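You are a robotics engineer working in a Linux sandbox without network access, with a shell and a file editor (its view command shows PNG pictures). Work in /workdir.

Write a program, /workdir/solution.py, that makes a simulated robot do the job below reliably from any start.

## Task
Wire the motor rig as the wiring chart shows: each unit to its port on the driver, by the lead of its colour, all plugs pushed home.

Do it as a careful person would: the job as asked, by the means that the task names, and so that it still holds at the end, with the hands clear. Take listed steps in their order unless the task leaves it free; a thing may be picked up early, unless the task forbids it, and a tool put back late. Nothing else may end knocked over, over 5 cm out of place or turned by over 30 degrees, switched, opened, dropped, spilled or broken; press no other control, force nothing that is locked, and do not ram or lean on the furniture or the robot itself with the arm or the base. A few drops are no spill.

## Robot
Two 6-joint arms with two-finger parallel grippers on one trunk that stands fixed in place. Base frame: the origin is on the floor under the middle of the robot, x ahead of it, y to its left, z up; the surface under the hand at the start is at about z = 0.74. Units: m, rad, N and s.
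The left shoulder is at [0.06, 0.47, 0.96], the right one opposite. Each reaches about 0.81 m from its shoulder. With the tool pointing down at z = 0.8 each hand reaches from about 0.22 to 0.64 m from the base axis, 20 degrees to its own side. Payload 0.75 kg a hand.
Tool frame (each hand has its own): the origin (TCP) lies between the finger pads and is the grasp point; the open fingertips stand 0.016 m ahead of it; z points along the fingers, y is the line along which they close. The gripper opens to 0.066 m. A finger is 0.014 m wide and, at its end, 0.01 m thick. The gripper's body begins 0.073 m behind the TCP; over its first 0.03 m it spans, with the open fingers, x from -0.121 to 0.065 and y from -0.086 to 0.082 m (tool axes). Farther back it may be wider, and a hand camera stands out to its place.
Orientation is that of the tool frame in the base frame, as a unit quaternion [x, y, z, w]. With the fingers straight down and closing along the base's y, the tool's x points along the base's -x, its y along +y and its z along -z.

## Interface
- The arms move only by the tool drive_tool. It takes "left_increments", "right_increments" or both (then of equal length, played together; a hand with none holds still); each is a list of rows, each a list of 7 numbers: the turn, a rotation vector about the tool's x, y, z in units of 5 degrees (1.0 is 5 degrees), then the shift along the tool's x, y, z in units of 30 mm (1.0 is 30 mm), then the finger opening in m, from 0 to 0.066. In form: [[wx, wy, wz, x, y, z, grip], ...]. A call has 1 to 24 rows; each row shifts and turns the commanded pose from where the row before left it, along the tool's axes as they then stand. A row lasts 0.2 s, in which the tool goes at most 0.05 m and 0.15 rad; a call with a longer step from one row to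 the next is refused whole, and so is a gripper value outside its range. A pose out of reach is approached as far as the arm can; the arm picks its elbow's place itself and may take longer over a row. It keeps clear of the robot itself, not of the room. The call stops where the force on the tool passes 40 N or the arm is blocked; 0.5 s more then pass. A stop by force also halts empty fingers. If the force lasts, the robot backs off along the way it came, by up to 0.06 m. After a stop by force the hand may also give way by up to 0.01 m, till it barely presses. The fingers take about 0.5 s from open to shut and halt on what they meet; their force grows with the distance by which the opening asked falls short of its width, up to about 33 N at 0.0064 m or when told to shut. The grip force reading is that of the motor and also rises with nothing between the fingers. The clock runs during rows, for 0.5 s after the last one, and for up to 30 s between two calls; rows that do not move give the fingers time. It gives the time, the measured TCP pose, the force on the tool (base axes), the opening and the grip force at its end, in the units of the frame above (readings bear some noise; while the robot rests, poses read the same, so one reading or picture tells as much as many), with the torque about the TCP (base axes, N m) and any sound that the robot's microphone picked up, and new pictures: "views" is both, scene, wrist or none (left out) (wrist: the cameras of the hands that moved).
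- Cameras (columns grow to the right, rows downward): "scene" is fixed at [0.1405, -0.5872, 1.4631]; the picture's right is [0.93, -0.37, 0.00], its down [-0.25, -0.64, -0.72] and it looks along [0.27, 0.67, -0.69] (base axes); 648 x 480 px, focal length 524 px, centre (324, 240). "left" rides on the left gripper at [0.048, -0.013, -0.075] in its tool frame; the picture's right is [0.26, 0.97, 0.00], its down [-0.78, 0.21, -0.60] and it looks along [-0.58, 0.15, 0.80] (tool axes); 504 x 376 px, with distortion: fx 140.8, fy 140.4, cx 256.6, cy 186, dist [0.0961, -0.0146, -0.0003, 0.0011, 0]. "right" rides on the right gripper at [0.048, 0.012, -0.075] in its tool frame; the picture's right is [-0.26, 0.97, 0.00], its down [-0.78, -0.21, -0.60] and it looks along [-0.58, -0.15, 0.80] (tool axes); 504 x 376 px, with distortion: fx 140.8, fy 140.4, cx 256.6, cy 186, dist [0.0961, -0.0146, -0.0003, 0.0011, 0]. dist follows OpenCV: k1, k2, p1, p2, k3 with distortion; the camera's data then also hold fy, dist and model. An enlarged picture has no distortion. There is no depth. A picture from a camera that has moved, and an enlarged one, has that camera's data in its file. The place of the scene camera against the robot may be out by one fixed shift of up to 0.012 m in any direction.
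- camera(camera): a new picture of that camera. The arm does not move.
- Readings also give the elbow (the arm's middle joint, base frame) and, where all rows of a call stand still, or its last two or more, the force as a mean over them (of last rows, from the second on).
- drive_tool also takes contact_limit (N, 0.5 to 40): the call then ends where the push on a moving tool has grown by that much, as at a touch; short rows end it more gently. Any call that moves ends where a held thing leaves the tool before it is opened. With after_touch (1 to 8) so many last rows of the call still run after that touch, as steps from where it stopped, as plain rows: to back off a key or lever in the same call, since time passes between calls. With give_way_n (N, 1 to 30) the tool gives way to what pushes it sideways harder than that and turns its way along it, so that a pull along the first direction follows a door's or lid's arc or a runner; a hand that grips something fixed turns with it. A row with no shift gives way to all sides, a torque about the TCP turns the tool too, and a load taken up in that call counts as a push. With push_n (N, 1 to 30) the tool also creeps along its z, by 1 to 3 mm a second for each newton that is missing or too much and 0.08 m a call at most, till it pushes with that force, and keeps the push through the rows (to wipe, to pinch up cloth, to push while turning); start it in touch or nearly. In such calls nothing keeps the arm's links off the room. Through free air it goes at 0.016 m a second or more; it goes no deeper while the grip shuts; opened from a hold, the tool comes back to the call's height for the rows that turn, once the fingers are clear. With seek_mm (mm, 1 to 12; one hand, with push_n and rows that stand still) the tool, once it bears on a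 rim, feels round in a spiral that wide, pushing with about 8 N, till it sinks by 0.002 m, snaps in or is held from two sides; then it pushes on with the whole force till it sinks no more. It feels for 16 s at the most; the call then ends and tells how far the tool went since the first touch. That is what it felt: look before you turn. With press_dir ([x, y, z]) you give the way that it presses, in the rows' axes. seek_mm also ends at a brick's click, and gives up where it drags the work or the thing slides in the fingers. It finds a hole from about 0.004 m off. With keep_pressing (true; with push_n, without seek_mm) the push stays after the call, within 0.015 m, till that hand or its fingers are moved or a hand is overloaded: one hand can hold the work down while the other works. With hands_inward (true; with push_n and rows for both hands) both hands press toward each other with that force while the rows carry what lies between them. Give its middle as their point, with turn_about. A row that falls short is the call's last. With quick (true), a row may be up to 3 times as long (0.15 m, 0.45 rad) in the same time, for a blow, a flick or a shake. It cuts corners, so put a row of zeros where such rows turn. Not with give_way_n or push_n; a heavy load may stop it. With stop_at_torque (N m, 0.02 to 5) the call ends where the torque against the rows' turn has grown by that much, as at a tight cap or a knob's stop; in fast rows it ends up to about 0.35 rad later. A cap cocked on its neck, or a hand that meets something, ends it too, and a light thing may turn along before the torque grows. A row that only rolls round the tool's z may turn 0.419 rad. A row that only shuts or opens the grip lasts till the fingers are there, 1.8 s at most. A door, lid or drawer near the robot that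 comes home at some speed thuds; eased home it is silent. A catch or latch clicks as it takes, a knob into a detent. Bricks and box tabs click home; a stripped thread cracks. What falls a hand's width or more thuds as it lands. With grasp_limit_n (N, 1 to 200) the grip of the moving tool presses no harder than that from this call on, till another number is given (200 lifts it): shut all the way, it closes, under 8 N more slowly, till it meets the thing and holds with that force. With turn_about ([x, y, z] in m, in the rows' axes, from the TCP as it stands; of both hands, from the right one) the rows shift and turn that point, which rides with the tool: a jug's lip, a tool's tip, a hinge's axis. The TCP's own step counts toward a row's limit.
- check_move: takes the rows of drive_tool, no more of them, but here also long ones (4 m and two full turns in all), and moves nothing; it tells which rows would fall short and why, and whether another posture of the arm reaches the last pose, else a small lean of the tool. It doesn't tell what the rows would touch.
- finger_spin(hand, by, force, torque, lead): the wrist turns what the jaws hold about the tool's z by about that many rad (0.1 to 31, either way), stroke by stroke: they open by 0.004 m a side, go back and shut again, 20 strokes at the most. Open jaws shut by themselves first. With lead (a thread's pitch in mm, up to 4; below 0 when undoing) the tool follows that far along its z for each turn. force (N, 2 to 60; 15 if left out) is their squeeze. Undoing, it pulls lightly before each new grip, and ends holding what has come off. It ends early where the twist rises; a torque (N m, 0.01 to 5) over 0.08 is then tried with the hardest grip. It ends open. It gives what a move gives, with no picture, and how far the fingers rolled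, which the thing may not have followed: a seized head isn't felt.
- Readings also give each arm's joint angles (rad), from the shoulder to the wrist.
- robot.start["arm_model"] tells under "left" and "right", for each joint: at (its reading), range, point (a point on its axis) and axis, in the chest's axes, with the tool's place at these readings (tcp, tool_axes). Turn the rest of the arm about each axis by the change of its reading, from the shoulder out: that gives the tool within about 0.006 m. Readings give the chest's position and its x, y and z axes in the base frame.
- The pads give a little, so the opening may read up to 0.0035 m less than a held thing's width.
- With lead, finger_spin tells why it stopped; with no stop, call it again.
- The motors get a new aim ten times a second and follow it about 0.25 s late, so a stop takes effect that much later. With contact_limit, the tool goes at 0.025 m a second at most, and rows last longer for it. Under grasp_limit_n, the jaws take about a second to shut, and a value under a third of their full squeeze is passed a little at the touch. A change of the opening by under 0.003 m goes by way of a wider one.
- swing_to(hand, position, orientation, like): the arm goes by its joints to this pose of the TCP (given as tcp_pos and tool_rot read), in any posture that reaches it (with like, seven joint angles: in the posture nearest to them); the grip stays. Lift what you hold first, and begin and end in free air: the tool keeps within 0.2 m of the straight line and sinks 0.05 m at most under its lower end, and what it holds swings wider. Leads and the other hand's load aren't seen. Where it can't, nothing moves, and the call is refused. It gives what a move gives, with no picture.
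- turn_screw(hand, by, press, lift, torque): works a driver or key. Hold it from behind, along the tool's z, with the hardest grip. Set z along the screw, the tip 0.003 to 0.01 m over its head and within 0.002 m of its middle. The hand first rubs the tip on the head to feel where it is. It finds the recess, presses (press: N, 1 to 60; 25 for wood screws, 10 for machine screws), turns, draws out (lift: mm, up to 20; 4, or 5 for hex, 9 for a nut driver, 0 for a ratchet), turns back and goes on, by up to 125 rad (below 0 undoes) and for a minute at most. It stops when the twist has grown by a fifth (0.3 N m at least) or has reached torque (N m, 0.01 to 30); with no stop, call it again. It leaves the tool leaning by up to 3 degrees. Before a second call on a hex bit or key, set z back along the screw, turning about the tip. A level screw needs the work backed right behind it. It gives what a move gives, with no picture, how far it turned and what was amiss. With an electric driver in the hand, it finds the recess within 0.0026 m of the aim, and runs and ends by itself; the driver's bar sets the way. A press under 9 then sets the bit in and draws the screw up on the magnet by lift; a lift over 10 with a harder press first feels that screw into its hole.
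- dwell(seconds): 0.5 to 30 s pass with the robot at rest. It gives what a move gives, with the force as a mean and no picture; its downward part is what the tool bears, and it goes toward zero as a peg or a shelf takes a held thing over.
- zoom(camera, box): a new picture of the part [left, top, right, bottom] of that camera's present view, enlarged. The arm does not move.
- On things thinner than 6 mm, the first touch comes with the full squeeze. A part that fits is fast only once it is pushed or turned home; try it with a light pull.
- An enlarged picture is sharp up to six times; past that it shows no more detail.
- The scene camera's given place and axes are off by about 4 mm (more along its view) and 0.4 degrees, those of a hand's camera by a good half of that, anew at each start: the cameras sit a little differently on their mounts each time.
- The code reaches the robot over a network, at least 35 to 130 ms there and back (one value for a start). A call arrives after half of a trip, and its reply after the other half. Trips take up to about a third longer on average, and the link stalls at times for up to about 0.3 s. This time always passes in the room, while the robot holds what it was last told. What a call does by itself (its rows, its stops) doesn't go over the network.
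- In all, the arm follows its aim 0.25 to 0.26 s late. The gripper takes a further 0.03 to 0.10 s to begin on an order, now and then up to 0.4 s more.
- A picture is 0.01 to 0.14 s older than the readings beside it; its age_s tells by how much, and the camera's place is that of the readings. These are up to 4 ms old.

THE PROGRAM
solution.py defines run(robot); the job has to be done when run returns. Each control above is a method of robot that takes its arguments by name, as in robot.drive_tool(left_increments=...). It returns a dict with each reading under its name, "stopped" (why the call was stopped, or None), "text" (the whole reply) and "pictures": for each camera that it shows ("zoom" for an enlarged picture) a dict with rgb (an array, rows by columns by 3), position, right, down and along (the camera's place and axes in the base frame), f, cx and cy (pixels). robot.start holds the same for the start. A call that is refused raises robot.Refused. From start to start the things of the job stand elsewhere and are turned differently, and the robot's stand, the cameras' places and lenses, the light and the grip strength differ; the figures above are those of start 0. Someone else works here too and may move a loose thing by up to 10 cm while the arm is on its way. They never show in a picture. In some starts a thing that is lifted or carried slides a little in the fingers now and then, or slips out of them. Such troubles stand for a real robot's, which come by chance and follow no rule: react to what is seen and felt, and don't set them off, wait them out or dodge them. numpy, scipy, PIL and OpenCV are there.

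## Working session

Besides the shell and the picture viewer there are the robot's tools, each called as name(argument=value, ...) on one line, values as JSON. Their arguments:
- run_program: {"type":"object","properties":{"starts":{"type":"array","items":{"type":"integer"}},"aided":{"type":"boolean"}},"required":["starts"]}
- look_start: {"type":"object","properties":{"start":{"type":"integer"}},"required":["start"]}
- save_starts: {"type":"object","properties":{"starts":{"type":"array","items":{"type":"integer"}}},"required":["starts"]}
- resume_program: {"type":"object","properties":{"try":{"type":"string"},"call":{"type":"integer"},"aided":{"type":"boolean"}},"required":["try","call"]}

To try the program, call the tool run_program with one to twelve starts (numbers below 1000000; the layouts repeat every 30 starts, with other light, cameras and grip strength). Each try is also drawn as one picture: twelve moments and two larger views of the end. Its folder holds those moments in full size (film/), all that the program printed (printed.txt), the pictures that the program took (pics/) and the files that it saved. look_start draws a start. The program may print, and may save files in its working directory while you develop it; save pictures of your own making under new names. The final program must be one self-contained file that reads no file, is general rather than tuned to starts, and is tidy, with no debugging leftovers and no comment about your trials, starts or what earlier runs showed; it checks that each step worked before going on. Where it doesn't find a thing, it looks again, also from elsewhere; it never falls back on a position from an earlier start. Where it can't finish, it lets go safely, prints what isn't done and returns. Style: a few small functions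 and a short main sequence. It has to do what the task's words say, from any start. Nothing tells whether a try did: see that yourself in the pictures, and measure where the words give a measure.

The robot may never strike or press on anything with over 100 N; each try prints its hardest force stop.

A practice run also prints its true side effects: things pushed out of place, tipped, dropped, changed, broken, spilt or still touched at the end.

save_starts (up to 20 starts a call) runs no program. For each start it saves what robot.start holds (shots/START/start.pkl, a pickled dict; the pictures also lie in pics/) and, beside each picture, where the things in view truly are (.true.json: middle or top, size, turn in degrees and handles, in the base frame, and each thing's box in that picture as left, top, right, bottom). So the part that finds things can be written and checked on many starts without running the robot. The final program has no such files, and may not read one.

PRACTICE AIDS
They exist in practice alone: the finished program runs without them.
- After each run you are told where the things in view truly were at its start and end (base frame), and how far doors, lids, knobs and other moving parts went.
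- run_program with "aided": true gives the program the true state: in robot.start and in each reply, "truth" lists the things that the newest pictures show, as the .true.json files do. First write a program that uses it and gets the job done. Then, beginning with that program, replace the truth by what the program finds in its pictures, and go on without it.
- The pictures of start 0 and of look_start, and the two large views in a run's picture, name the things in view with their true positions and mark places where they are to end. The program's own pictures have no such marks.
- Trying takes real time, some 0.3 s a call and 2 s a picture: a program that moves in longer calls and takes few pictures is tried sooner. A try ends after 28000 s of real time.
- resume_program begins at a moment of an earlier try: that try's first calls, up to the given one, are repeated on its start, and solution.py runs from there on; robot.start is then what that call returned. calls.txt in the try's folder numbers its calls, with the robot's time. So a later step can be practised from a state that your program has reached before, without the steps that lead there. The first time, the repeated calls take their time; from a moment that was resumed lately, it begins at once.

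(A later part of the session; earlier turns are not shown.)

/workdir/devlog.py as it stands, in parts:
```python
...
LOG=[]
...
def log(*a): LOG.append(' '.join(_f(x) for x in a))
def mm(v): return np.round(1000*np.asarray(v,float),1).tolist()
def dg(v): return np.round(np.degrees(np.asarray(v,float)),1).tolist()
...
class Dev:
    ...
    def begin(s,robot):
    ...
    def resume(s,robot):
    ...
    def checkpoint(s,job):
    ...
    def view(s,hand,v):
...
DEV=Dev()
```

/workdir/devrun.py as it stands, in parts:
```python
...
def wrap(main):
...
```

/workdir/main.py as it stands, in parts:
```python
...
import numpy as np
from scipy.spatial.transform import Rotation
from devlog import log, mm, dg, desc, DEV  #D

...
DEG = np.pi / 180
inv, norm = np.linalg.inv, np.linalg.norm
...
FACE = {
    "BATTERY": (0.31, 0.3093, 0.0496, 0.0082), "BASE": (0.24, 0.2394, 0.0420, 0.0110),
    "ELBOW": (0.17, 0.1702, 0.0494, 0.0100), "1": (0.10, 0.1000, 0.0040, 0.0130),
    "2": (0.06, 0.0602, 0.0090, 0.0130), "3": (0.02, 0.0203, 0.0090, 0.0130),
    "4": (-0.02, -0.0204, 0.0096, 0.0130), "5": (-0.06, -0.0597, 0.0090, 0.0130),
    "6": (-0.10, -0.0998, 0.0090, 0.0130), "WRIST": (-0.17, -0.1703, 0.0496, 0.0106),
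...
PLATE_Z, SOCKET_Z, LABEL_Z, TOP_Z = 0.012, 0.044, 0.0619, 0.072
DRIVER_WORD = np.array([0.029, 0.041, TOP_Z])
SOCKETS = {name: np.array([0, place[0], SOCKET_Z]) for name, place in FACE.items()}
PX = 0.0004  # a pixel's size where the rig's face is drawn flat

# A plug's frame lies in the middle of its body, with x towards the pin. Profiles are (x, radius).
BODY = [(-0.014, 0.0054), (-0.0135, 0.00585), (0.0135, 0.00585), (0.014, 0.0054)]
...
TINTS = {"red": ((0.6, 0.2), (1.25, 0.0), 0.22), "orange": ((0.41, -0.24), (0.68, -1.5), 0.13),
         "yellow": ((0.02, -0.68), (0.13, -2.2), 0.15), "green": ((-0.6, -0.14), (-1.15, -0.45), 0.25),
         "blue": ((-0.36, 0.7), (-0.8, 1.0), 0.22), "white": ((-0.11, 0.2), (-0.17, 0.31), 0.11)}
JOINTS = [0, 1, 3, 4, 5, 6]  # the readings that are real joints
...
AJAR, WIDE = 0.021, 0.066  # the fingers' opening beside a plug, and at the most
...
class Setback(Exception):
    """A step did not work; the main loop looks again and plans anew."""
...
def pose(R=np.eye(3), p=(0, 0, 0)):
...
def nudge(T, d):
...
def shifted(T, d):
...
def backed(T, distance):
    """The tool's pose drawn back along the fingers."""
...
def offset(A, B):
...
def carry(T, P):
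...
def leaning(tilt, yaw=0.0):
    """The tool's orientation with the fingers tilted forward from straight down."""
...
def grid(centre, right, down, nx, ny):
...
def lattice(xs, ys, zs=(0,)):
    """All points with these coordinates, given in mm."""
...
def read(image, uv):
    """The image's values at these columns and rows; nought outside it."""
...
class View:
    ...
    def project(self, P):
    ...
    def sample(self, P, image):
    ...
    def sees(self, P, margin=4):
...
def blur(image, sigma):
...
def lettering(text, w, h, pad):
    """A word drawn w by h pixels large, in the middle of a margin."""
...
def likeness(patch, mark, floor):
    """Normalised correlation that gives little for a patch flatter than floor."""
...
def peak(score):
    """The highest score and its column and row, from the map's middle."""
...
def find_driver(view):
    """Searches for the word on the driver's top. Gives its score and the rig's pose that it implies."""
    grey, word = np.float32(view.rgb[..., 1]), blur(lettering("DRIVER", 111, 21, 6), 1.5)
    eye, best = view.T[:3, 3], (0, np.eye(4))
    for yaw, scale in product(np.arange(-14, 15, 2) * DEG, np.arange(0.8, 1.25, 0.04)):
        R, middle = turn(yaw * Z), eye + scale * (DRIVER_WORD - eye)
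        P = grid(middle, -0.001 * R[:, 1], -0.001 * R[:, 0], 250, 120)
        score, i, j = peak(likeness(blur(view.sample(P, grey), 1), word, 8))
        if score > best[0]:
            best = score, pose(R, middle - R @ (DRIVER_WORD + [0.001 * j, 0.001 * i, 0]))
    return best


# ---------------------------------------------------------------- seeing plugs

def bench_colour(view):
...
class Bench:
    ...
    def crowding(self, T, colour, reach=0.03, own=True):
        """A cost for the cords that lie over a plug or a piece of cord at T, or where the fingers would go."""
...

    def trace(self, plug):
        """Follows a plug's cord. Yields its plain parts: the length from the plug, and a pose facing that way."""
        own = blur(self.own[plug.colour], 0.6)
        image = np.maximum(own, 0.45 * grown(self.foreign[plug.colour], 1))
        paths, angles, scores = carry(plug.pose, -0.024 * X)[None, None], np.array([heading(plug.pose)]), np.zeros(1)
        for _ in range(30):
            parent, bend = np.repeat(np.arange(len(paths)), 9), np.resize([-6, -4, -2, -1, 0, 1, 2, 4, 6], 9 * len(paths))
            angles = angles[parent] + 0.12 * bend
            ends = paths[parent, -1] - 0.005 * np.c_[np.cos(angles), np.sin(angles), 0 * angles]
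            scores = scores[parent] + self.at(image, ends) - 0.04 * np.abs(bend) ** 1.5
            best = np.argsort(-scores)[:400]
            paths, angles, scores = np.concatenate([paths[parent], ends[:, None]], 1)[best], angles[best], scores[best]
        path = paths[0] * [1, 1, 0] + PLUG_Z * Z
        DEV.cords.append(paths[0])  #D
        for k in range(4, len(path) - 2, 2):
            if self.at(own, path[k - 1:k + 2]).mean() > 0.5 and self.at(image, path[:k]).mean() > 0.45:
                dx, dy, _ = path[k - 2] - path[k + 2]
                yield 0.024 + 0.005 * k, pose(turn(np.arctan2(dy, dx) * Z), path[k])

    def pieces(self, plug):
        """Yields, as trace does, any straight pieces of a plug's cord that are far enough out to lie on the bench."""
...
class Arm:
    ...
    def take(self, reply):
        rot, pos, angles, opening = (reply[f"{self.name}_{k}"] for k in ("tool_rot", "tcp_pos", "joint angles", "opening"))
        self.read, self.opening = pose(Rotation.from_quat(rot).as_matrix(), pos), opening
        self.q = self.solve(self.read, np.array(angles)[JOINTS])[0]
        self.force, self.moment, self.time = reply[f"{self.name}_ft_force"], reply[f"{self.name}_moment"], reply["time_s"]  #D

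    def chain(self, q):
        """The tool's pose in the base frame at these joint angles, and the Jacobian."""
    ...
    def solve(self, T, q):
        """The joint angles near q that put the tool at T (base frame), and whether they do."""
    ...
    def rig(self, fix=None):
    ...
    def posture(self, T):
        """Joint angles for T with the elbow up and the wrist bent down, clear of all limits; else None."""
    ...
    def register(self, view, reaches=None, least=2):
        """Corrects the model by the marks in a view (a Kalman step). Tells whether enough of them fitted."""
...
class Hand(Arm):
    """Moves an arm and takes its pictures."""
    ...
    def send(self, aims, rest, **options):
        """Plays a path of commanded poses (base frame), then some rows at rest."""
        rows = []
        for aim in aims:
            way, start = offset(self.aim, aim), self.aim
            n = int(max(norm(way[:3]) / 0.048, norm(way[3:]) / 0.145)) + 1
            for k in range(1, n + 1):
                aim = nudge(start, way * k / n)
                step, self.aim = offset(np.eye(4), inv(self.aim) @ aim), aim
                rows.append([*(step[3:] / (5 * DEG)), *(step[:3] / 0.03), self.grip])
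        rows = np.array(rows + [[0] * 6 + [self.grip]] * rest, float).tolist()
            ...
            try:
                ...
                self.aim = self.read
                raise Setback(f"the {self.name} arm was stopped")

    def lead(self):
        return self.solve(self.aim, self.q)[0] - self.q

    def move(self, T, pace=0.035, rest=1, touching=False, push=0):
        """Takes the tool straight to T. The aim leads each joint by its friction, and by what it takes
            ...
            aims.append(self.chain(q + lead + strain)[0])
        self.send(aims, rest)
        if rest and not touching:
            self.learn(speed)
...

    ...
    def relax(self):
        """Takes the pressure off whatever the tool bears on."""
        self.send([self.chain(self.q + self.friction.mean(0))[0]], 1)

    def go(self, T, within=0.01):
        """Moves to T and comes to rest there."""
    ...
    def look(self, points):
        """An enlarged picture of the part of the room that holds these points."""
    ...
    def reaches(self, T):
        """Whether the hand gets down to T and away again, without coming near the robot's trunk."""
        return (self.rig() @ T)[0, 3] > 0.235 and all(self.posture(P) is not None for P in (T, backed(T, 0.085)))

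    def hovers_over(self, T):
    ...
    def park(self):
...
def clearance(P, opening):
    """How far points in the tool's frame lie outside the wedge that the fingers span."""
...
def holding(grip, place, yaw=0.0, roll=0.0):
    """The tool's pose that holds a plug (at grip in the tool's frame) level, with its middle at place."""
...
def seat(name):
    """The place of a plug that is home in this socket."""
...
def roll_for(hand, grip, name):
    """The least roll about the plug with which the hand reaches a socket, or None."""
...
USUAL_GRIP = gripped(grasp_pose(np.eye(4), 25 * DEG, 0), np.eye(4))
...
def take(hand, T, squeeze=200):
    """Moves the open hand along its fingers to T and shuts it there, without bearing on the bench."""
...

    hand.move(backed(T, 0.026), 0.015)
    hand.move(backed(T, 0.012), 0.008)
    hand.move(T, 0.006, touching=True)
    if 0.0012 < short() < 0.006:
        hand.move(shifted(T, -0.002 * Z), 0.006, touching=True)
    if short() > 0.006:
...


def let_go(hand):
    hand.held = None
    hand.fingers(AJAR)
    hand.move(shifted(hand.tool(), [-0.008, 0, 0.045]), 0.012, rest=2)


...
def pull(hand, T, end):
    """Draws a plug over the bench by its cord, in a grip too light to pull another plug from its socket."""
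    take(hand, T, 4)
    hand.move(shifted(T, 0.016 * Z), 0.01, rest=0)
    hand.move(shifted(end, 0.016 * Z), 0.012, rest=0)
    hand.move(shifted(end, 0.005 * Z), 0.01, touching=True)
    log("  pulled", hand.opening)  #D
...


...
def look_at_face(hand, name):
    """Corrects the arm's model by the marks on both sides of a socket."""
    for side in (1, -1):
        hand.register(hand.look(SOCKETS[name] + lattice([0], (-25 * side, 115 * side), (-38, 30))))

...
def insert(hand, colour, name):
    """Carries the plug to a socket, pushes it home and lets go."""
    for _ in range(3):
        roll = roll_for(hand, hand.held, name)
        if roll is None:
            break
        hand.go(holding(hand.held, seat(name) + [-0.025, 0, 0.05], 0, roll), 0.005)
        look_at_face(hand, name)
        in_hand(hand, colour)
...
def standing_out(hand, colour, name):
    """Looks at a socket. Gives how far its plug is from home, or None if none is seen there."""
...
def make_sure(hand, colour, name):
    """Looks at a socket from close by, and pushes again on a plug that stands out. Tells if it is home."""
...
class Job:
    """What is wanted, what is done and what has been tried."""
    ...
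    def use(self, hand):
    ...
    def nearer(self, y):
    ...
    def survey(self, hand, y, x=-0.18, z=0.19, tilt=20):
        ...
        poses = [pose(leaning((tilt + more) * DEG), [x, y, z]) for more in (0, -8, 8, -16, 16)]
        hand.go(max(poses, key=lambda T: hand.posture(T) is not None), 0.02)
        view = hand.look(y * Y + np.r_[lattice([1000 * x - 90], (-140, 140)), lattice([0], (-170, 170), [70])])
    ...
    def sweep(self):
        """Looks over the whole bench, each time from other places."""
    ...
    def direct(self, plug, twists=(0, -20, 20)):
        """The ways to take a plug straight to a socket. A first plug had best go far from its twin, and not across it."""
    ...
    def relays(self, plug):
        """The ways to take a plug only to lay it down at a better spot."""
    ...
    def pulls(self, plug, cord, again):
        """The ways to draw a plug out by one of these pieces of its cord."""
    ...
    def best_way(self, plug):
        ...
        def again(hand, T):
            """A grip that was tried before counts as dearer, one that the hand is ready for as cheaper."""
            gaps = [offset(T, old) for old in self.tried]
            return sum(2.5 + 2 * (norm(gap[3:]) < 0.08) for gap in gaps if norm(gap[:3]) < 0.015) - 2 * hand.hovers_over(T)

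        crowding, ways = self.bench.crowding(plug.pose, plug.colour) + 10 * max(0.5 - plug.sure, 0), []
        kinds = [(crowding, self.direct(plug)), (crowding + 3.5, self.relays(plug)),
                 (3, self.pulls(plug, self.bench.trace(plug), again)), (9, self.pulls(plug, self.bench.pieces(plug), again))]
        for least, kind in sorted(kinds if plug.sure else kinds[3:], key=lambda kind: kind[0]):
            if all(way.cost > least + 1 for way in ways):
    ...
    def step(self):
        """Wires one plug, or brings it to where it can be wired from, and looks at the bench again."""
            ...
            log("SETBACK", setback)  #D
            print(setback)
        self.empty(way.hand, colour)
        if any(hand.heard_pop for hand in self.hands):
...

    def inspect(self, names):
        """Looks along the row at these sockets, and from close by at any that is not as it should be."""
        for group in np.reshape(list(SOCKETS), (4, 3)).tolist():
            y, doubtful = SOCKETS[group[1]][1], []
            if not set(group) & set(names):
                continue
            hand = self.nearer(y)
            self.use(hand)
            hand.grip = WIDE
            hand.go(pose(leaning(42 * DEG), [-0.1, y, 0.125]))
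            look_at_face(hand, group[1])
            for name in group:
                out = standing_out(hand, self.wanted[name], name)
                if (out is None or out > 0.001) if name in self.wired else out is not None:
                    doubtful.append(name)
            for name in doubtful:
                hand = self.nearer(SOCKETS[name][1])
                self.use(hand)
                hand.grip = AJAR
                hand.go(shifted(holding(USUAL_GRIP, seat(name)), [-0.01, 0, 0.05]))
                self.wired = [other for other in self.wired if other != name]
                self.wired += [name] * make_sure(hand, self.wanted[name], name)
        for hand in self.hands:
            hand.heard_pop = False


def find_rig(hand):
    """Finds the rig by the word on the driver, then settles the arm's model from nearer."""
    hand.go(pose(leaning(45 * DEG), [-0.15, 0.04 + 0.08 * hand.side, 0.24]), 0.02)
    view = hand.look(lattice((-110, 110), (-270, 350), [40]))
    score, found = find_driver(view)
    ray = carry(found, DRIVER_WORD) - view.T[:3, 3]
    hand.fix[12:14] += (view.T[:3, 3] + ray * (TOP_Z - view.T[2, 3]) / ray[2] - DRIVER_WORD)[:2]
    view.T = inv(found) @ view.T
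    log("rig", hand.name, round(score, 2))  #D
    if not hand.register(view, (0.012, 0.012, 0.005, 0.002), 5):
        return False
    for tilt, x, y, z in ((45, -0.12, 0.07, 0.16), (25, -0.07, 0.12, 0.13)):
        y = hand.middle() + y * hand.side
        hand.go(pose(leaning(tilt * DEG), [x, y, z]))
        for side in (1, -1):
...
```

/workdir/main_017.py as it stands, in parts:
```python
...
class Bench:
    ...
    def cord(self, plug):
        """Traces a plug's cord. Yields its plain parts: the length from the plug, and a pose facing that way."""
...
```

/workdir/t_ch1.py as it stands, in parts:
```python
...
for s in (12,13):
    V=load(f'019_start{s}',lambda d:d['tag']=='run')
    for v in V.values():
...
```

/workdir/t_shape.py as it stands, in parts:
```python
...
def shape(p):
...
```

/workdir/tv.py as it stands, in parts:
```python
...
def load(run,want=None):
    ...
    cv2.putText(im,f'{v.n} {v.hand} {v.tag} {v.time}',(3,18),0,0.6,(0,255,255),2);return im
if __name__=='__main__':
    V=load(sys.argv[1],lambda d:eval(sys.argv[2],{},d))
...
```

View /workdir/v/a.png

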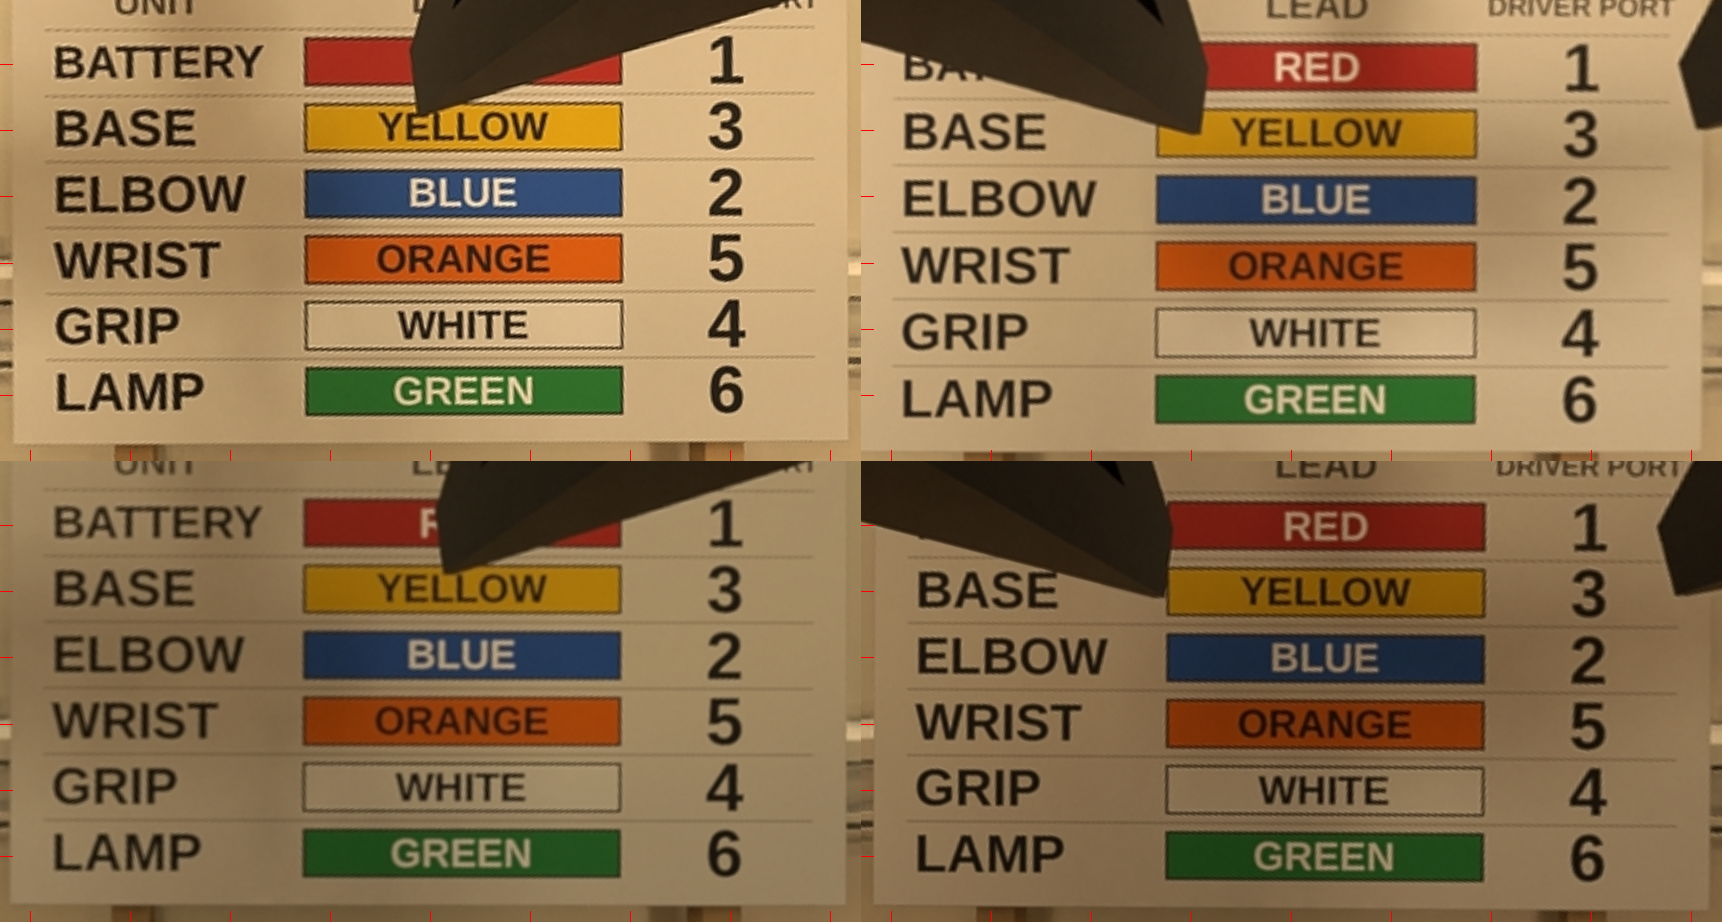

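```bash
cd /workdir && python3 - <<'E'
s=open('main.py').read()
s=s.replace('''from scipy.spatial.transform import Rotation
''','''from scipy.optimize import linear_sum_assignment
from scipy.spatial.transform import Rotation
''')
s=s.replace('''PX = 0.0004  # a pixel's size where the rig's face is drawn flat
''','''PX = 0.0004  # a pixel's size where the rig's face is drawn flat
CHART_ROWS = [np.array([0.118, 0, 0.3054 - 0.0331 * row]) for row in range(6)]
''')
s=s.replace('''# ---------------------------------------------------------------- seeing plugs
''','''def read_column(view, words, y, width, height):
    """The order of these words down a column of the chart, or None if it is not plain. Sizes are in mm."""
    grey, scores = np.float32(view.rgb).mean(2), np.zeros((6, 6))
    for row, middle in enumerate(CHART_ROWS):
        patch = blur(view.sample(grid(middle + 0.001 * y * Y, -0.001 * Y, -0.001 * Z, width // 2, height // 2 + 14), grey), 1)
        for k, word in enumerate(words):
            marks = (lettering(word.upper(), stretch * height * len(word), height, 2) for stretch in np.arange(0.6, 1.05, 0.025))
            scores[row, k] = max(np.abs(likeness(patch, blur(mark, 1), 3)).max() for mark in marks)
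    rows, order = linear_sum_assignment(scores, maximize=True)
    log("  chart", [words[k] for k in order], scores[rows, order].round(2), np.sort(scores)[:, -2].round(2))  #D
    plain = (scores[rows, order] > 0.6) & (scores.argmax(1) == order)
    return [words[k] for k in order] if plain.sum() >= 5 else None


# ---------------------------------------------------------------- seeing plugs
''')
open('main.py','w').write(s)
E
cat > t_ch2.py <<'E'
from tv import *
from main import *
import devlog,time
for s in (9,12,2,13,21,26):
    V=load(f'019_start{s}',lambda d:d['tag']=='run')
    for v in V.values():
        t=time.time()
        units=[n for n in FACE if not n.isdigit()]
        r=[read_column(v,*c) for c in((units,136,144,17),(list(TINTS),-17,120,14),(list('123456'),-148,48,23))]
        print(s,v.hand,[x is not None for x in r],round(time.time()-t,2))
        for l in devlog.LOG: print(l.replace("'",''))
        devlog.LOG.clear()
E
python3 t_ch2.py | head -28
```

```text
9 left [True, True, True] 7.08
  chart [BATTERY, BASE, ELBOW, WRIST, GRIP, LAMP] [0.86 0.81 0.55 0.85 0.89 0.66] [0.62 0.49 0.52 0.55 0.56 0.6 ]
  chart [red, yellow, blue, orange, white, green] [0.4  0.77 0.93 0.84 0.87 0.89] [0.4  0.52 0.71 0.66 0.61 0.76]
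  chart [1, 3, 2, 5, 4, 6] [0.72 0.83 0.94 0.92 0.88 0.94] [0.72 0.76 0.66 0.83 0.67 0.83]
9 right [False, True, True] 6.92
  chart [BATTERY, BASE, ELBOW, WRIST, GRIP, LAMP] [0.38 0.85 0.59 0.86 0.9  0.7 ] [0.4  0.49 0.54 0.55 0.56 0.6 ]
  chart [red, yellow, blue, orange, white, green] [0.93 0.89 0.93 0.89 0.92 0.9 ] [0.63 0.64 0.71 0.67 0.63 0.78]
  chart [1, 3, 2, 5, 4, 6] [0.79 0.84 0.95 0.91 0.87 0.96] [0.74 0.75 0.65 0.84 0.69 0.83]
12 left [True, True, True] 6.99
  chart [BATTERY, BASE, ELBOW, WRIST, GRIP, LAMP] [0.86 0.81 0.56 0.85 0.87 0.66] [0.61 0.48 0.52 0.56 0.54 0.58]
  chart [red, yellow, blue, orange, white, green] [0.41 0.83 0.93 0.87 0.9  0.91] [0.41 0.57 0.73 0.67 0.62 0.76]
  chart [1, 3, 2, 5, 4, 6] [0.8  0.84 0.94 0.91 0.87 0.96] [0.74 0.75 0.66 0.83 0.66 0.83]
12 right [False, True, True] 7.17
  chart [ELBOW, BASE, BATTERY, WRIST, GRIP, LAMP] [0.24 0.78 0.47 0.88 0.89 0.64] [0.28 0.48 0.52 0.56 0.55 0.6 ]
  chart [red, yellow, blue, orange, white, green] [0.94 0.89 0.96 0.85 0.9  0.94] [0.6  0.62 0.73 0.68 0.63 0.8 ]
  chart [1, 3, 2, 5, 4, 6] [0.79 0.83 0.94 0.93 0.87 0.96] [0.75 0.76 0.64 0.82 0.69 0.83]
2 left [True, True, True] 7.16
  chart [BATTERY, BASE, ELBOW, WRIST, GRIP, LAMP] [0.89 0.83 0.55 0.86 0.88 0.68] [0.61 0.49 0.53 0.57 0.57 0.6 ]
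  chart [red, yellow, blue, orange, white, green] [0.9  0.72 0.93 0.84 0.89 0.9 ] [0.57 0.59 0.7  0.67 0.61 0.78]
  chart [1, 3, 2, 5, 4, 6] [0.41 0.85 0.95 0.92 0.88 0.94] [0.39 0.75 0.66 0.83 0.68 0.84]
2 right [True, True, True] 6.94
  chart [BATTERY, BASE, ELBOW, WRIST, GRIP, LAMP] [0.78 0.83 0.54 0.88 0.9  0.67] [0.57 0.49 0.54 0.55 0.56 0.61]
  chart [red, yellow, blue, orange, white, green] [0.9  0.89 0.94 0.86 0.9  0.93] [0.67 0.64 0.71 0.66 0.63 0.79]
  chart [1, 3, 2, 5, 4, 6] [0.8  0.84 0.95 0.92 0.87 0.94] [0.75 0.75 0.66 0.83 0.69 0.84]
13 left [True, True, True] 7.01
  chart [BATTERY, BASE, ELBOW, WRIST, GRIP, LAMP] [0.85 0.84 0.58 0.87 0.89 0.68] [0.61 0.49 0.54 0.57 0.56 0.61]
  chart [red, yellow, blue, orange, white, green] [0.48 0.83 0.95 0.88 0.9  0.92] [0.48 0.55 0.74 0.67 0.63 0.78]
  chart [1, 3, 2, 5, 4, 6] [0.8  0.84 0.94 0.93 0.88 0.94] [0.76 0.77 0.65 0.82 0.69 0.85]
```

```bash
cd /workdir && python3 - <<'E'
import cv2,PIL,numpy as np
from PIL import ImageFont,Image,ImageDraw
print(cv2.__version__,PIL.__version__)
from main import *
f=ImageFont.load_default(150);print(f.getname())
rows=[]
for w,n in (('BATTERY',105),('ELBOW',95),('LAMP',75),('WRIST',82),('123456',100)):
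    a=lettering(w,n*3,52,6);a=cv2.copyMakeBorder(a,0,0,0,340-a.shape[1],0)
    im=Image.new('L',(1000,220));ImageDraw.Draw(im).text((20,10),w,255,f,stroke_width=4);im=np.array(im);x,y,c,d=cv2.boundingRect(im)
    b=np.zeros_like(a);b[6:58,6:6+n*3]=cv2.resize(im[y:y+d,x:x+c],(n*3,52),interpolation=cv2.INTER_AREA)
    rows.append(np.hstack([a,b]))
cv2.imwrite('v/a.png',np.vstack(rows))
E
```

```text
4.12.0 12.3.0
('Aileron', 'Regular')[ WARN:0@0.562] global loadsave.cpp:1063 imwrite_ Unsupported depth image for selected encoder is fallbacked to CV_8U.
```

View /workdir/v/a.png

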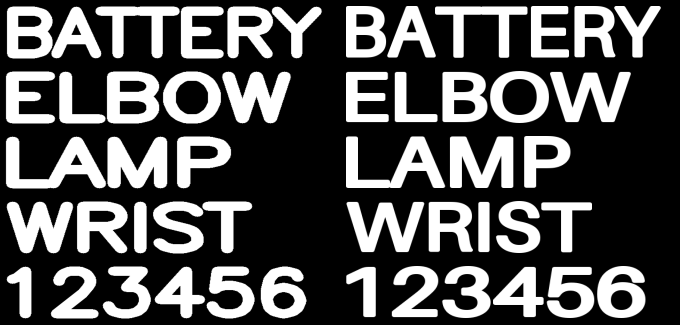

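```bash
cd /workdir && cat > t_font.py <<'E'
from tv import *
from main import *
import main,collections
from PIL import ImageFont,Image,ImageDraw
f=ImageFont.load_default(150)
ADV=dict(A=722,B=722,E=667,G=778,H=722,I=278,L=611,M=833,N=722,O=778,P=667,R=722,S=667,T=611,U=722,W=944,Y=667,D=722,V=667)
def ink(text,kind,st):
    if kind=='h':
        im=np.zeros((200,160*len(text)),np.uint8);cv2.putText(im,text,(20,160),0,5,255,st)
    else:
        im=Image.new('L',(160*len(text)+40,200));ImageDraw.Draw(im).text((20,10),text,255,f,stroke_width=st);im=np.array(im)
    return im
@lru_cache(None)
def let(text,w,h,pad,kind,st):
    im=ink(text,kind,st)
    x, y, a, b = cv2.boundingRect(im)
    nx, ny = (2 * round(s / 2 + pad) + 1 for s in (w, h))
    sx, sy = 4 * w / a, 4 * h / b
    M = np.array([[sx, 0, 2 * nx - 0.5 - sx * (x + a / 2 - 0.5)], [0, sy, 2 * ny - 0.5 - sy * (y + b / 2 - 0.5)]])
    return np.float32(cv2.resize(cv2.warpAffine(im, M, (4 * nx, 4 * ny)), (nx, ny), interpolation=cv2.INTER_AREA))
if __name__=='__main__':
  V=[v for s in (9,12,2,13,21,26) for v in load(f'019_start{s}',lambda d:d['tag']=='find_rig' and d['T'][2,3]<0.25).values()]
  print(len(V))
  for name,(y,ly,w,h) in FACE.items():
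    P=np.array([0,ly,LABEL_Z]);pat=[]
    for v in V:
        grain = 0.001 / norm(v.project(P + 0.001 * np.array([Y, Z])) - v.project(P), axis=1).min()
        if grain<0.002 and v.sees(grid(P,(w/2+0.006)*Y,(h/2+0.006)*Z,1,1)).all():
            pat.append((grain,blur(v.sample(grid(P,-PX*Y,-PX*Z,int(w/PX/2)+16,int(h/PX/2)+14),np.float32(v.rgb[...,0])),0.8)))
    if not pat: print(name,'none');continue
    out=f'{name} n{len(pat)}'
    for kind,st in (('h',22),('a',3),('a',5)):
        best=None
        for dw,dh in product(np.arange(-12,13,4)*1e-4 if name!='1' else np.arange(0,50,8)*1e-4,np.arange(-8,9,4)*1e-4) if kind!='h' else [(0,0)]:
            r=np.array([peak(likeness(p,blur(let(name,(w+dw)/PX,(h+dh)/PX,5,kind,st),np.hypot(0.8,0.6*g/PX)),3)) for g,p in pat[:8]])
            m=np.median(r,0)
            if best is None or m[0]>best[0][0]: best=m,dw,dh
        m,dw,dh=best
        out+=f' | {kind}{st} {m[0]:.2f} y{1e3*(ly-m[1]*PX):.1f} z{1e3*(LABEL_Z-m[2]*PX):.1f} w{1e3*(w+dw):.1f} h{1e3*(h+dh):.1f}'
    print(out)
E
python3 t_font.py
```

```text
48
BATTERY none
BASE n7 | h22 0.70 y239.3 z61.9 w42.0 h11.0 | a3 0.71 y239.5 z61.9 w41.6 h11.0 | a5 0.70 y239.5 z61.9 w42.0 h11.0
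ELBOW n12 | h22 0.90 y170.2 z62.0 w49.4 h10.0 | a3 0.90 y169.0 z62.1 w49.4 h9.6 | a5 0.91 y169.0 z62.1 w50.2 h10.0
1 n21 | h22 0.76 y100.9 z62.4 w4.0 h13.0 | a3 0.84 y101.6 z61.9 w6.4 h13.0 | a5 0.83 y101.6 z62.0 w6.4 h13.4
2 n24 | h22 0.95 y60.1 z62.1 w9.0 h13.0 | a3 0.95 y60.3 z62.2 w8.6 h12.6 | a5 0.95 y60.3 z62.2 w9.0 h13.0
3 n22 | h22 0.83 y20.3 z61.7 w9.0 h13.0 | a3 0.95 y20.5 z62.1 w9.0 h12.6 | a5 0.95 y20.5 z62.1 w9.4 h13.0
4 n22 | h22 0.84 y-20.3 z61.7 w9.6 h13.0 | a3 0.97 y-19.6 z61.9 w10.4 h13.4 | a5 0.96 y-19.6 z61.9 w10.4 h13.4
5 n21 | h22 0.95 y-59.6 z61.9 w9.0 h13.0 | a3 0.97 y-59.7 z62.0 w9.0 h12.6 | a5 0.96 y-59.7 z62.0 w9.4 h13.0
6 n21 | h22 0.97 y-99.8 z62.0 w9.0 h13.0 | a3 0.95 y-99.7 z62.0 w8.6 h12.6 | a5 0.95 y-99.7 z62.0 w8.6 h13.0
WRIST n12 | h22 0.88 y-170.2 z61.9 w49.6 h10.6 | a3 0.89 y-169.2 z62.0 w50.8 h11.4 | a5 0.87 y-169.2 z62.0 w50.8 h11.4
GRIP n3 | h22 0.03 y-240.7 z58.7 w42.0 h11.6 | a3 0.11 y-245.0 z57.9 w40.8 h10.8 | a5 0.12 y-245.0 z57.9 w40.8 h10.8
LAMP none
```

```bash
cd /workdir && sed -i 's/np.arange(0.6, 1.05, 0.025))/np.arange(0.6, 1.2, 0.03))/; s/(scores\[rows, order\] > 0.6)/(scores[rows, order] > 0.65)/' main.py && sed -i 's/(units,136,144,17)/(units,136,150,17)/; s/for s in (9,12,2,13,21,26)/for s in (13,21)/' t_ch2.py && python3 t_ch2.py | head -16
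```

```text
13 left [True, True, True] 9.48
  chart [BATTERY, BASE, ELBOW, WRIST, GRIP, LAMP] [0.85 0.87 0.88 0.87 0.89 0.83] [0.61 0.49 0.53 0.56 0.56 0.62]
  chart [red, yellow, blue, orange, white, green] [0.48 0.83 0.95 0.89 0.9  0.92] [0.48 0.54 0.72 0.68 0.62 0.77]
  chart [1, 3, 2, 5, 4, 6] [0.8  0.84 0.94 0.93 0.88 0.94] [0.76 0.77 0.65 0.82 0.69 0.85]
13 right [True, True, True] 9.46
  chart [BATTERY, BASE, ELBOW, WRIST, GRIP, LAMP] [0.18 0.84 0.88 0.87 0.87 0.83] [0.24 0.46 0.53 0.56 0.55 0.62]
  chart [red, yellow, blue, orange, white, green] [0.93 0.9  0.93 0.9  0.91 0.91] [0.63 0.65 0.71 0.68 0.62 0.77]
  chart [1, 3, 2, 5, 4, 6] [0.8  0.82 0.95 0.92 0.87 0.96] [0.75 0.76 0.65 0.82 0.68 0.84]
21 left [True, True, True] 9.65
  chart [BATTERY, BASE, ELBOW, WRIST, GRIP, LAMP] [0.76 0.87 0.88 0.87 0.9  0.83] [0.61 0.49 0.52 0.55 0.56 0.63]
  chart [red, yellow, blue, orange, white, green] [0.96 0.78 0.93 0.87 0.89 0.92] [0.65 0.62 0.71 0.66 0.62 0.76]
  chart [1, 3, 2, 5, 4, 6] [0.49 0.84 0.95 0.9  0.87 0.96] [0.46 0.75 0.66 0.83 0.68 0.83]
21 right [True, True, True] 9.73
  chart [BATTERY, BASE, ELBOW, WRIST, GRIP, LAMP] [0.64 0.85 0.85 0.86 0.9  0.82] [0.57 0.51 0.53 0.54 0.57 0.62]
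  chart [red, yellow, blue, orange, white, green] [0.93 0.91 0.93 0.88 0.91 0.93] [0.65 0.63 0.71 0.66 0.63 0.77]
  chart [1, 3, 2, 5, 4, 6] [0.81 0.84 0.94 0.9  0.86 0.95] [0.75 0.75 0.66 0.83 0.7  0.84]
```

```bash
cd /workdir && cat > st.py <<'E'
import glob,re,sys,numpy as np
picks=[];fz=[];pulls=[];regs=[]
for d in sum((sorted(glob.glob(f'runs/{a}*')) for a in sys.argv[1:]),[]):
    try: T=open(d+'/log.txt').read()
    except OSError: continue
    for seg in T.split('== call')[1:]:
        L=seg.split('\n');R=[l for l in L if l.startswith('RE ') and 'none' not in l]
        if not R: continue
        r=R[-1];c=float(re.search(r' c([-0-9.]+)',r)[1]);sb=[l[8:40] for l in L if l.startswith('SETBACK')]
        i=L.index(r);mv=[l for l in L[i:] if l.startswith('    move')]
        F=lambda l:eval(l.split('F ')[1]);E=lambda l:eval(re.search(r'left (\[.*?\])',l)[1])
        if len(mv)>2: fz.append((F(mv[1])[2],E(mv[1])[2]))
        if 'pull' not in r: picks.append((c,sb[:1]))
        else:
            k=[j for j,l in enumerate(L) if l.startswith('  shut')]
            if k and len(L)>k[0]+2 and 'move' in L[k[0]+2]: pulls.append((F(L[k[0]+1]),F(L[k[0]+2]),round(np.linalg.norm(E(L[k[0]+2])))))
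        for j,l in enumerate(L):
            if l.startswith('  seated') and 'register' in L[j-2]: regs.append((l.split()[2],int(L[j-4].split()[1]) if 'register' in L[j-4] else -1,int(L[j-2].split()[1])))
print('picks ok',sorted(c for c,s in picks if not s));print('picks bad',sorted((c,s) for c,s in picks if s))
print('fz',sorted(fz)[-8:],np.percentile([f for f,e in fz],[5,50,90]))
for p in pulls: print(p[2],round(np.linalg.norm(np.subtract(p[1],p[0]))),end='; ')
import collections
D=collections.defaultdict(list)
for n,a,b in regs: D[n].append(f'{a}{b}')
print();print({n:' '.join(v) for n,v in D.items()})
E
python3 st.py 017 018
```

```text
picks ok [0.0, 0.0, 0.0, 0.0, 0.0, 0.0, 0.0, 0.0, 0.0, 0.0, 0.0, 0.0, 0.0, 0.0, 0.0, 0.0, 0.0, 0.0, 0.0, 0.0, 0.0, 0.0, 0.0, 0.0, 0.0, 0.0, 0.0, 0.0, 0.0, 0.0, 0.0, 0.0, 0.0, 0.0, 0.0, 0.0, 0.0, 0.0, 0.0, 0.1, 0.1, 0.1, 0.1, 0.1, 0.1, 0.1, 0.1, 0.1, 0.1, 0.2, 0.2, 0.2, 0.2, 0.2, 0.2, 0.3, 0.3, 0.3, 0.3, 0.3, 0.3, 0.3, 0.3, 0.4, 0.4, 0.4, 0.4, 0.5, 0.5, 0.6, 0.7, 0.8, 0.8, 0.8, 0.8, 0.9, 0.9, 0.9, 0.9, 0.9, 1.0, 1.0, 1.1, 1.3, 1.5, 1.6, 1.8, 1.9, 2.6, 2.8, 3.0, 3.1, 3.8, 5.4, 6.0, 8.0]
picks bad [(0.8, ['another lead lies over the green']), (0.8, ['something is under the fingers']), (1.0, ['the green plug is not to be had ']), (1.0, ['the right arm was stopped']), (1.8, ['another lead lies over the green']), (1.9, ['the white plug does not go into ']), (4.8, ['the fingers do not hold the blue'])]
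fz [(3.4, -1.0), (3.4, 0.2), (3.4, 0.4), (3.5, -1.0), (3.5, 0.2), (4.0, -1.4), (4.1, -0.6), (14.2, -2.5)] [1.2  2.1  3.02]
1 2; 1 1; 69 31; 4 1; 4 6; 18 14; 4 11; 2 1; 1 2; 4 5; 1 7; 1 4; 2 2; 3 1; 3 7; 3 1; 1 1; 4 2; 2 2; 2 2; 4 7; 3 2; 4 1; 2 3; 5 1; 6 1; 3 2; 2 3; 2 2; 2 3; 3 9; 
{'3': '34 44 55 46 34 02 45 36 43', 'BASE': '22 22 22 00 22 22 22', 'GRIP': '22 22 20 22 30 22 22', '4': '43 25 65 75 54 43 44 43 32 54 64 44 35 64', 'LAMP': '00 00 00 00 20 00 00', '6': '42 30 43 52 53 32 30', 'BATTERY': '00 33 00 22 22 00 02 00 00 00', '1': '23 23 46 23 04 04 22 03 23 00 23', '5': '32 43 42 42 22 32 22 43 43', 'WRIST': '00 20 33 22 00 00 00 00 20 30', 'ELBOW': '02 02 00 23 00 02 00', '2': '02 34 25 23 32 22'}
```

```bash
cd /workdir && python3 - <<'E'
s=open('main.py').read()
def rep(a,b):
    global s
    assert s.count(a)==1,(s.count(a),a)
    s=s.replace(a,b)
rep('''        rot, pos, angles, opening = (reply[f"{self.name}_{k}"] for k in ("tool_rot", "tcp_pos", "joint angles", "opening"))
        self.read, self.opening = pose(Rotation.from_quat(rot).as_matrix(), pos), opening
        self.q = self.solve(self.read, np.array(angles)[JOINTS])[0]
        self.force, self.moment, self.time = reply[f"{self.name}_ft_force"], reply[f"{self.name}_moment"], reply["time_s"]  #D
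''','''        readings = ("tool_rot", "tcp_pos", "joint angles", "opening", "ft_force")
        rot, pos, angles, self.opening, self.force = (reply[f"{self.name}_{k}"] for k in readings)
        self.read = pose(Rotation.from_quat(rot).as_matrix(), pos)
        self.q = self.solve(self.read, np.array(angles)[JOINTS])[0]
        self.moment, self.time = reply[f"{self.name}_moment"], reply["time_s"]  #D
''')
rep('''                raise Setback(f"the {self.name} arm was stopped")
''','''                raise Setback(f"the {self.name} arm was stopped")
            if "out of reach" in reply["text"]:
                log("SHORT", [v for k, v in reply.items() if "out of reach" in k])  #D
                self.aim = self.at_ease()
                return
''')
rep('''    def move(self, T, pace=0.035, rest=1, touching=False, push=0):''','''    def at_ease(self):
        """The aim that holds the arm where it is."""
        return self.chain(self.q + self.friction.mean(0))[0]

    def move(self, T, pace=0.035, rest=1, touching=False, push=0, **options):''')
rep('''        self.send(aims, rest)
''','''        self.send(aims, rest, **options)
''')
rep('''        self.send([self.chain(self.q + self.friction.mean(0))[0]], 1)''','''        self.send([self.at_ease()], 1)''')
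rep('''        return (self.rig() @ T)[0, 3] > 0.235 and all(self.posture(P) is not None for P in (T, backed(T, 0.085)))''',
'''        return (self.rig() @ backed(T, 0.11))[0, 3] > 0.25 and all(self.posture(P) is not None for P in (T, backed(T, 0.085)))''')
rep('''    hand.move(backed(T, 0.012), 0.008)
    hand.move(T, 0.006, touching=True)
''','''    hand.move(backed(T, 0.012), 0.008)
    if hand.force[2] < 8:
        hand.move(T, 0.006, touching=True)
''')
rep('''    """Draws a plug over the bench by its cord, in a grip too light to pull another plug from its socket."""
    take(hand, T, 4)
    hand.move(shifted(T, 0.016 * Z), 0.01, rest=0)
    hand.move(shifted(end, 0.016 * Z), 0.012, rest=0)
''','''    """Draws a plug over the bench by its cord. Stops at a tug that could take another plug from its socket."""
    take(hand, T, 4)
    hand.move(shifted(nudge(T, 0.12 * offset(T, end)), 0.016 * Z), 0.01, rest=0)
    hand.move(shifted(end, 0.016 * Z), 0.007, rest=0, contact_limit=8)
''')
rep('''        hand.register(hand.look(SOCKETS[name] + lattice([0], (-25 * side, 115 * side), (-38, 30))))''',
'''        hand.register(hand.look(SOCKETS[name] + lattice([0], (-32 * side, 115 * side), (-38, 30))), least=1)''')
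rep('''    for _ in range(3):
        look_at_face(hand, name)
        out = standing_out(hand, colour, name)
        if out is None or out < 0.0007 or roll is None:
            break
''','''    for leeway in (0.0002, 0.0008, np.inf):
        look_at_face(hand, name)
        out = standing_out(hand, colour, name)
        if out is None or out < leeway or roll is None:
            break
''')
rep('''            let_go(hand)
    return out is not None
''','''            let_go(hand)
    return out is not None
''')
rep('''        hand.go(max(poses, key=lambda T: hand.posture(T) is not None), 0.02)''','''        hand.go(max(poses, key=hand.reaches), 0.03)''')
rep('''        crowding, ways = self.bench.crowding(plug.pose, plug.colour) + 10 * max(0.5 - plug.sure, 0), []
        kinds = [(crowding, self.direct(plug)), (crowding + 3.5, self.relays(plug)),
                 (3, self.pulls(plug, self.bench.trace(plug), again)), (9, self.pulls(plug, self.bench.pieces(plug), again))]
''','''        crowding, ways = self.bench.crowding(plug.pose, plug.colour) + 10 * max(0.5 - plug.sure, 0), []
        kinds = [(crowding, self.direct(plug)), (crowding + 3.5, self.relays(plug)),
                 (4, self.pulls(plug, self.bench.trace(plug), again)), (9, self.pulls(plug, self.bench.pieces(plug), again))]
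''')
rep('''            """A grip that was tried before counts as dearer, one that the hand is ready for as cheaper."""
            gaps = [offset(T, old) for old in self.tried]
            return sum(2.5 + 2 * (norm(gap[3:]) < 0.08) for gap in gaps if norm(gap[:3]) < 0.015) - 2 * hand.hovers_over(T)
''','''            """A grip that was tried before or lands on another plug is dearer, one that the hand is ready for is cheaper."""
            gaps = [offset(T, old) for old in self.tried]
            cost = sum(2.5 + 2 * (norm(gap[3:]) < 0.08) for gap in gaps if norm(gap[:3]) < 0.015)
            return cost + 6 * self.bench.strikes(T, plug) - 2 * hand.hovers_over(T)
''')
rep('''    def trace(self, plug):''','''    def strikes(self, T, plug):
        """Whether the fingers at T would come down on any loose plug but this one."""
        bodies = (carry(inv(T) @ other.pose, lattice(range(-18, 19, 6), [0], [2]))
                  for plugs in self.loose.values() for other in plugs if other is not plug)
        return any(clearance(P, AJAR).min() < 0.005 for P in bodies)

    def trace(self, plug):''')
a=s.index('    def inspect(self, names):')
s=s[:a]+'''    def inspect(self, names):
        """Looks at each of these sockets from close by, and pushes home any plug that stands out."""
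        for name in [name for name in SOCKETS if name in names]:
            y = SOCKETS[name][1]
            hand = max(self.hands, key=lambda hand: (roll_for(hand, USUAL_GRIP, name) is not None, hand is self.nearer(y)))
            self.use(hand)
            hand.grip = AJAR
            hand.go(holding(USUAL_GRIP, seat(name) + [-0.012, 0, 0.05], 0, roll_for(hand, USUAL_GRIP, name) or 0))
            home = make_sure(hand, self.wanted[name], name)
            self.wired = [other for other in self.wired if other != name] + [name] * home
        for hand in self.hands:
            hand.heard_pop = False

    def unwired(self):
        return [name for name in self.wanted if name not in self.wired]

    def work(self):
        """Goes on till an inspection finds every plug home, or nothing more can be done. Tells which it was."""
        for _ in range(60):
            DEV.checkpoint(self)  #D
            try:
                if self.unwired():
                    self.step()
                else:
                    self.inspect(SOCKETS)
                    if not self.unwired():
                        return True
            except Setback as setback:
                log("SETBACK outer", setback)  #D
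                print("Setback:", setback)
            if self.idle > 8:
                break
        return False


def find_rig(hand):
    """Finds the rig by the word on the driver, then settles the arm's model from nearer."""
    for tilt, x, y, z in ((45, 0.35, 0.08, 0.98), (35, 0.36, 0.03, 1.0), (50, 0.38, 0.15, 0.95), (30, 0.32, 0.1, 1.04)):
        hand.go(inv(hand.rig()) @ pose(leaning(tilt * DEG), [x, y * hand.side, z]), 0.02)
        view = hand.look(lattice((-110, 110), (-270, 350), [40]))
        found, guess = find_driver(view), hand.fix.copy()
        ray = carry(found, DRIVER_WORD) - view.T[:3, 3]
        hand.fix[12:14] += (view.T[:3, 3] + ray * (TOP_Z - view.T[2, 3]) / ray[2] - DRIVER_WORD)[:2]
        view.T = inv(found) @ view.T
        if hand.register(view, (0.012, 0.012, 0.005, 0.002), 5):
            break
        hand.fix = guess
    else:
        raise Setback(f"the {hand.name} camera does not find the rig")
    for tilt, x, y, z in ((45, -0.12, 0.07, 0.16), (25, -0.07, 0.12, 0.13)):
        y = hand.middle() + y * hand.side
        hand.go(pose(leaning(tilt * DEG), [x, y, z]))
        for side in (1, -1):
            hand.register(hand.look(y * Y + lattice([0], (-30 * side, 170 * side), (0, 80))))
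    log("rig", hand.name, hand.fix[12:].round(4), dg(hand.fix[:6]), mm(hand.fix[6:9]), dg(hand.fix[9:12]))  #D
    hand.park()


def read_chart(hands):
    """The lead's colour that the wiring chart gives for each socket."""
    names = [name for name in SOCKETS if not name.isdigit()]
    for (x, z), hand in product(((-0.15, 0.39), (-0.1, 0.41), (-0.14, 0.33)), hands):
        hand.go(pose(leaning(60 * DEG), [x, hand.middle() + 0.06 * hand.side, z]), 0.02)
        view = hand.look(lattice([118], (-220, 220), (110, 340)))
        hand.park()
        units, colours, ports = (read_column(view, *column) for column in (
            (names, 136, 150, 17), (list(TINTS), -17, 120, 14), ("123456", -148, 48, 23)))
        if units and colours and ports:
            return dict(zip(units + ports, colours + colours))
    raise Setback("the chart cannot be read")


def prepare(hands):
    """Finds the rig with both hands, reads the chart and looks over the bench."""
    for hand in hands:
        hand.park()
    for hand in hands:
        find_rig(hand)
    job = Job(hands, read_chart(hands))
    job.sweep()
    return job


def run(robot):
    robot = DEV.begin(robot)  #D
    hands = [Hand(robot, "left"), Hand(robot, "right")]
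    try:
        job = DEV.resume(robot) or prepare(hands)  #D
        hands = job.hands  #D
        #F job = prepare(hands)
        if job.work():
            print("All twelve plugs are home.")
        else:
            print("Not done: no plug is home in", job.unwired()) if job.unwired() else print("Not done: the last check")
    except Setback as setback:
        print("Not done, nothing is wired:", setback)
    for hand in hands:
        with suppress(Setback):
            hand.park()
run = DEV.wrap(run)  #D
'''
rep('''            print(setback)
        self.empty''','''            print("Setback:", setback)
        self.empty''')
rep('''    """Searches for the word on the driver's top. Gives its score and the rig's pose that it implies."""''','''    """Searches for the word on the driver's top. Gives the rig's pose that it implies."""''')
rep('''            best = score, pose(R, middle - R @ (DRIVER_WORD + [0.001 * j, 0.001 * i, 0]))
    return best
''','''            best = score, pose(R, middle - R @ (DRIVER_WORD + [0.001 * j, 0.001 * i, 0]))
    return best[1]
''')
rep('''            print("Not done: no plug is home in", job.unwired()) if job.unwired() else print("Not done: the last check")
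''','''            print("Not done: the last check has not passed. Sockets without their plug:", job.unwired())
''')
open('main.py','w').write(s)
E
cat > t_ch0.py <<'E'
from main import *
import pickle,json
class R: pass
r=R();r.start=pickle.load(open(f'shots/0/start.pkl','rb'))
H=[Hand(r,n) for n in('left','right')];job=Job(H,{})
for x,y in product((0.465,0.525),(-0.15,-0.05,0.055)):
    for h in H: h.fix[12:14]=x,y
    o=f'{x} {y} chart '+''.join('.o'[h.posture(pose(leaning(60*DEG),[a,h.middle()+0.06*h.side,z])) is not None] for h in H for a,z in((-0.15, 0.39), (-0.1, 0.41), (-0.14, 0.33)))
    o+=' rig '+''.join('.o'[h.posture(inv(h.rig()) @ pose(leaning(t * DEG), [a, b * h.side, z])) is not None] for h in H for t,a,b,z in ((45, 0.35, 0.08, 0.98), (35, 0.36, 0.03, 1.0), (50, 0.38, 0.15, 0.95), (30, 0.32, 0.1, 1.04)))
    o+=' near '+''.join('.o'[h.posture(pose(leaning(t * DEG), [a, h.middle()+b * h.side, z])) is not None] for h in H for t,a,b,z in ((45, -0.12, 0.07, 0.16), (25, -0.07, 0.12, 0.13)))
    o+=' insp '
    for name in SOCKETS:
        hand = max(H, key=lambda hand: (roll_for(hand, USUAL_GRIP, name) is not None, hand is job.nearer(SOCKETS[name][1])))
        ro=roll_for(hand, USUAL_GRIP, name)
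        o+=hand.name[0]+('N' if ro is None else str(round(abs(ro)/DEG)))+('!' if hand.posture(holding(USUAL_GRIP, seat(name) + [-0.012, 0, 0.05], 0, ro or 0)) is None else '')+' '
    o+='surv '
    for aside,a,z,t in ((0, -0.18, 0.19, 20), (0.04, -0.09, 0.15, 8), (-0.04, -0.17, 0.14, 32)):
        for yy in np.array([0.28, 0.1, -0.1, -0.28]) + aside:
            hand=job.nearer(yy);yy = hand.middle() + hand.side * np.clip((yy - hand.middle()) * hand.side, -0.04, 0.3)
            k=[m for m in (0, -8, 8, -16, 16) if hand.reaches(pose(leaning((t + m) * DEG), [a, yy, z]))]
            o+=(str(k[0]) if k else 'X')+','
    print(o)
E
python3 t_ch0.py
```

```text
0.465 -0.15 chart oooooo rig oooooooo near oooo insp l0 l0 l0 r0 r0 r0 r0 r0 r0 r0 rN rN surv -8,-8,-8,-8,0,0,0,0,-8,-8,-8,-8,
0.465 -0.05 chart oooooo rig oooooooo near oooo insp l0 l0 l0 l0 l0 r0 r0 r0 r0 r0 r0 r0 surv -8,-8,-8,-8,0,0,0,0,-8,-8,-8,-8,
0.465 0.055 chart oooooo rig oooooooo near oooo insp lN l0 l0 l0 l0 l0 l0 r0 r0 r0 r0 r0 surv -8,-8,-8,-8,0,0,0,0,-8,-8,-8,-8,
0.525 -0.15 chart oooooo rig oooooooo near oooo insp l0 l0 l0 r0 r0 r0 r0 r0 r0 r0 r0 r12 surv 0,0,0,0,0,8,0,0,0,0,0,0,
0.525 -0.05 chart oooooo rig oooooooo near oooo insp l0 l0 l0 l0 l0 r0 r0 r0 r0 r0 r0 r0 surv 0,0,0,0,0,0,0,0,0,0,0,0,
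0.525 0.055 chart oooooo rig oooooooo near oooo insp l0 l0 l0 l0 l0 l0 l0 r6 r0 r0 r0 r0 surv 0,0,0,0,0,0,8,0,0,0,0,0,
```

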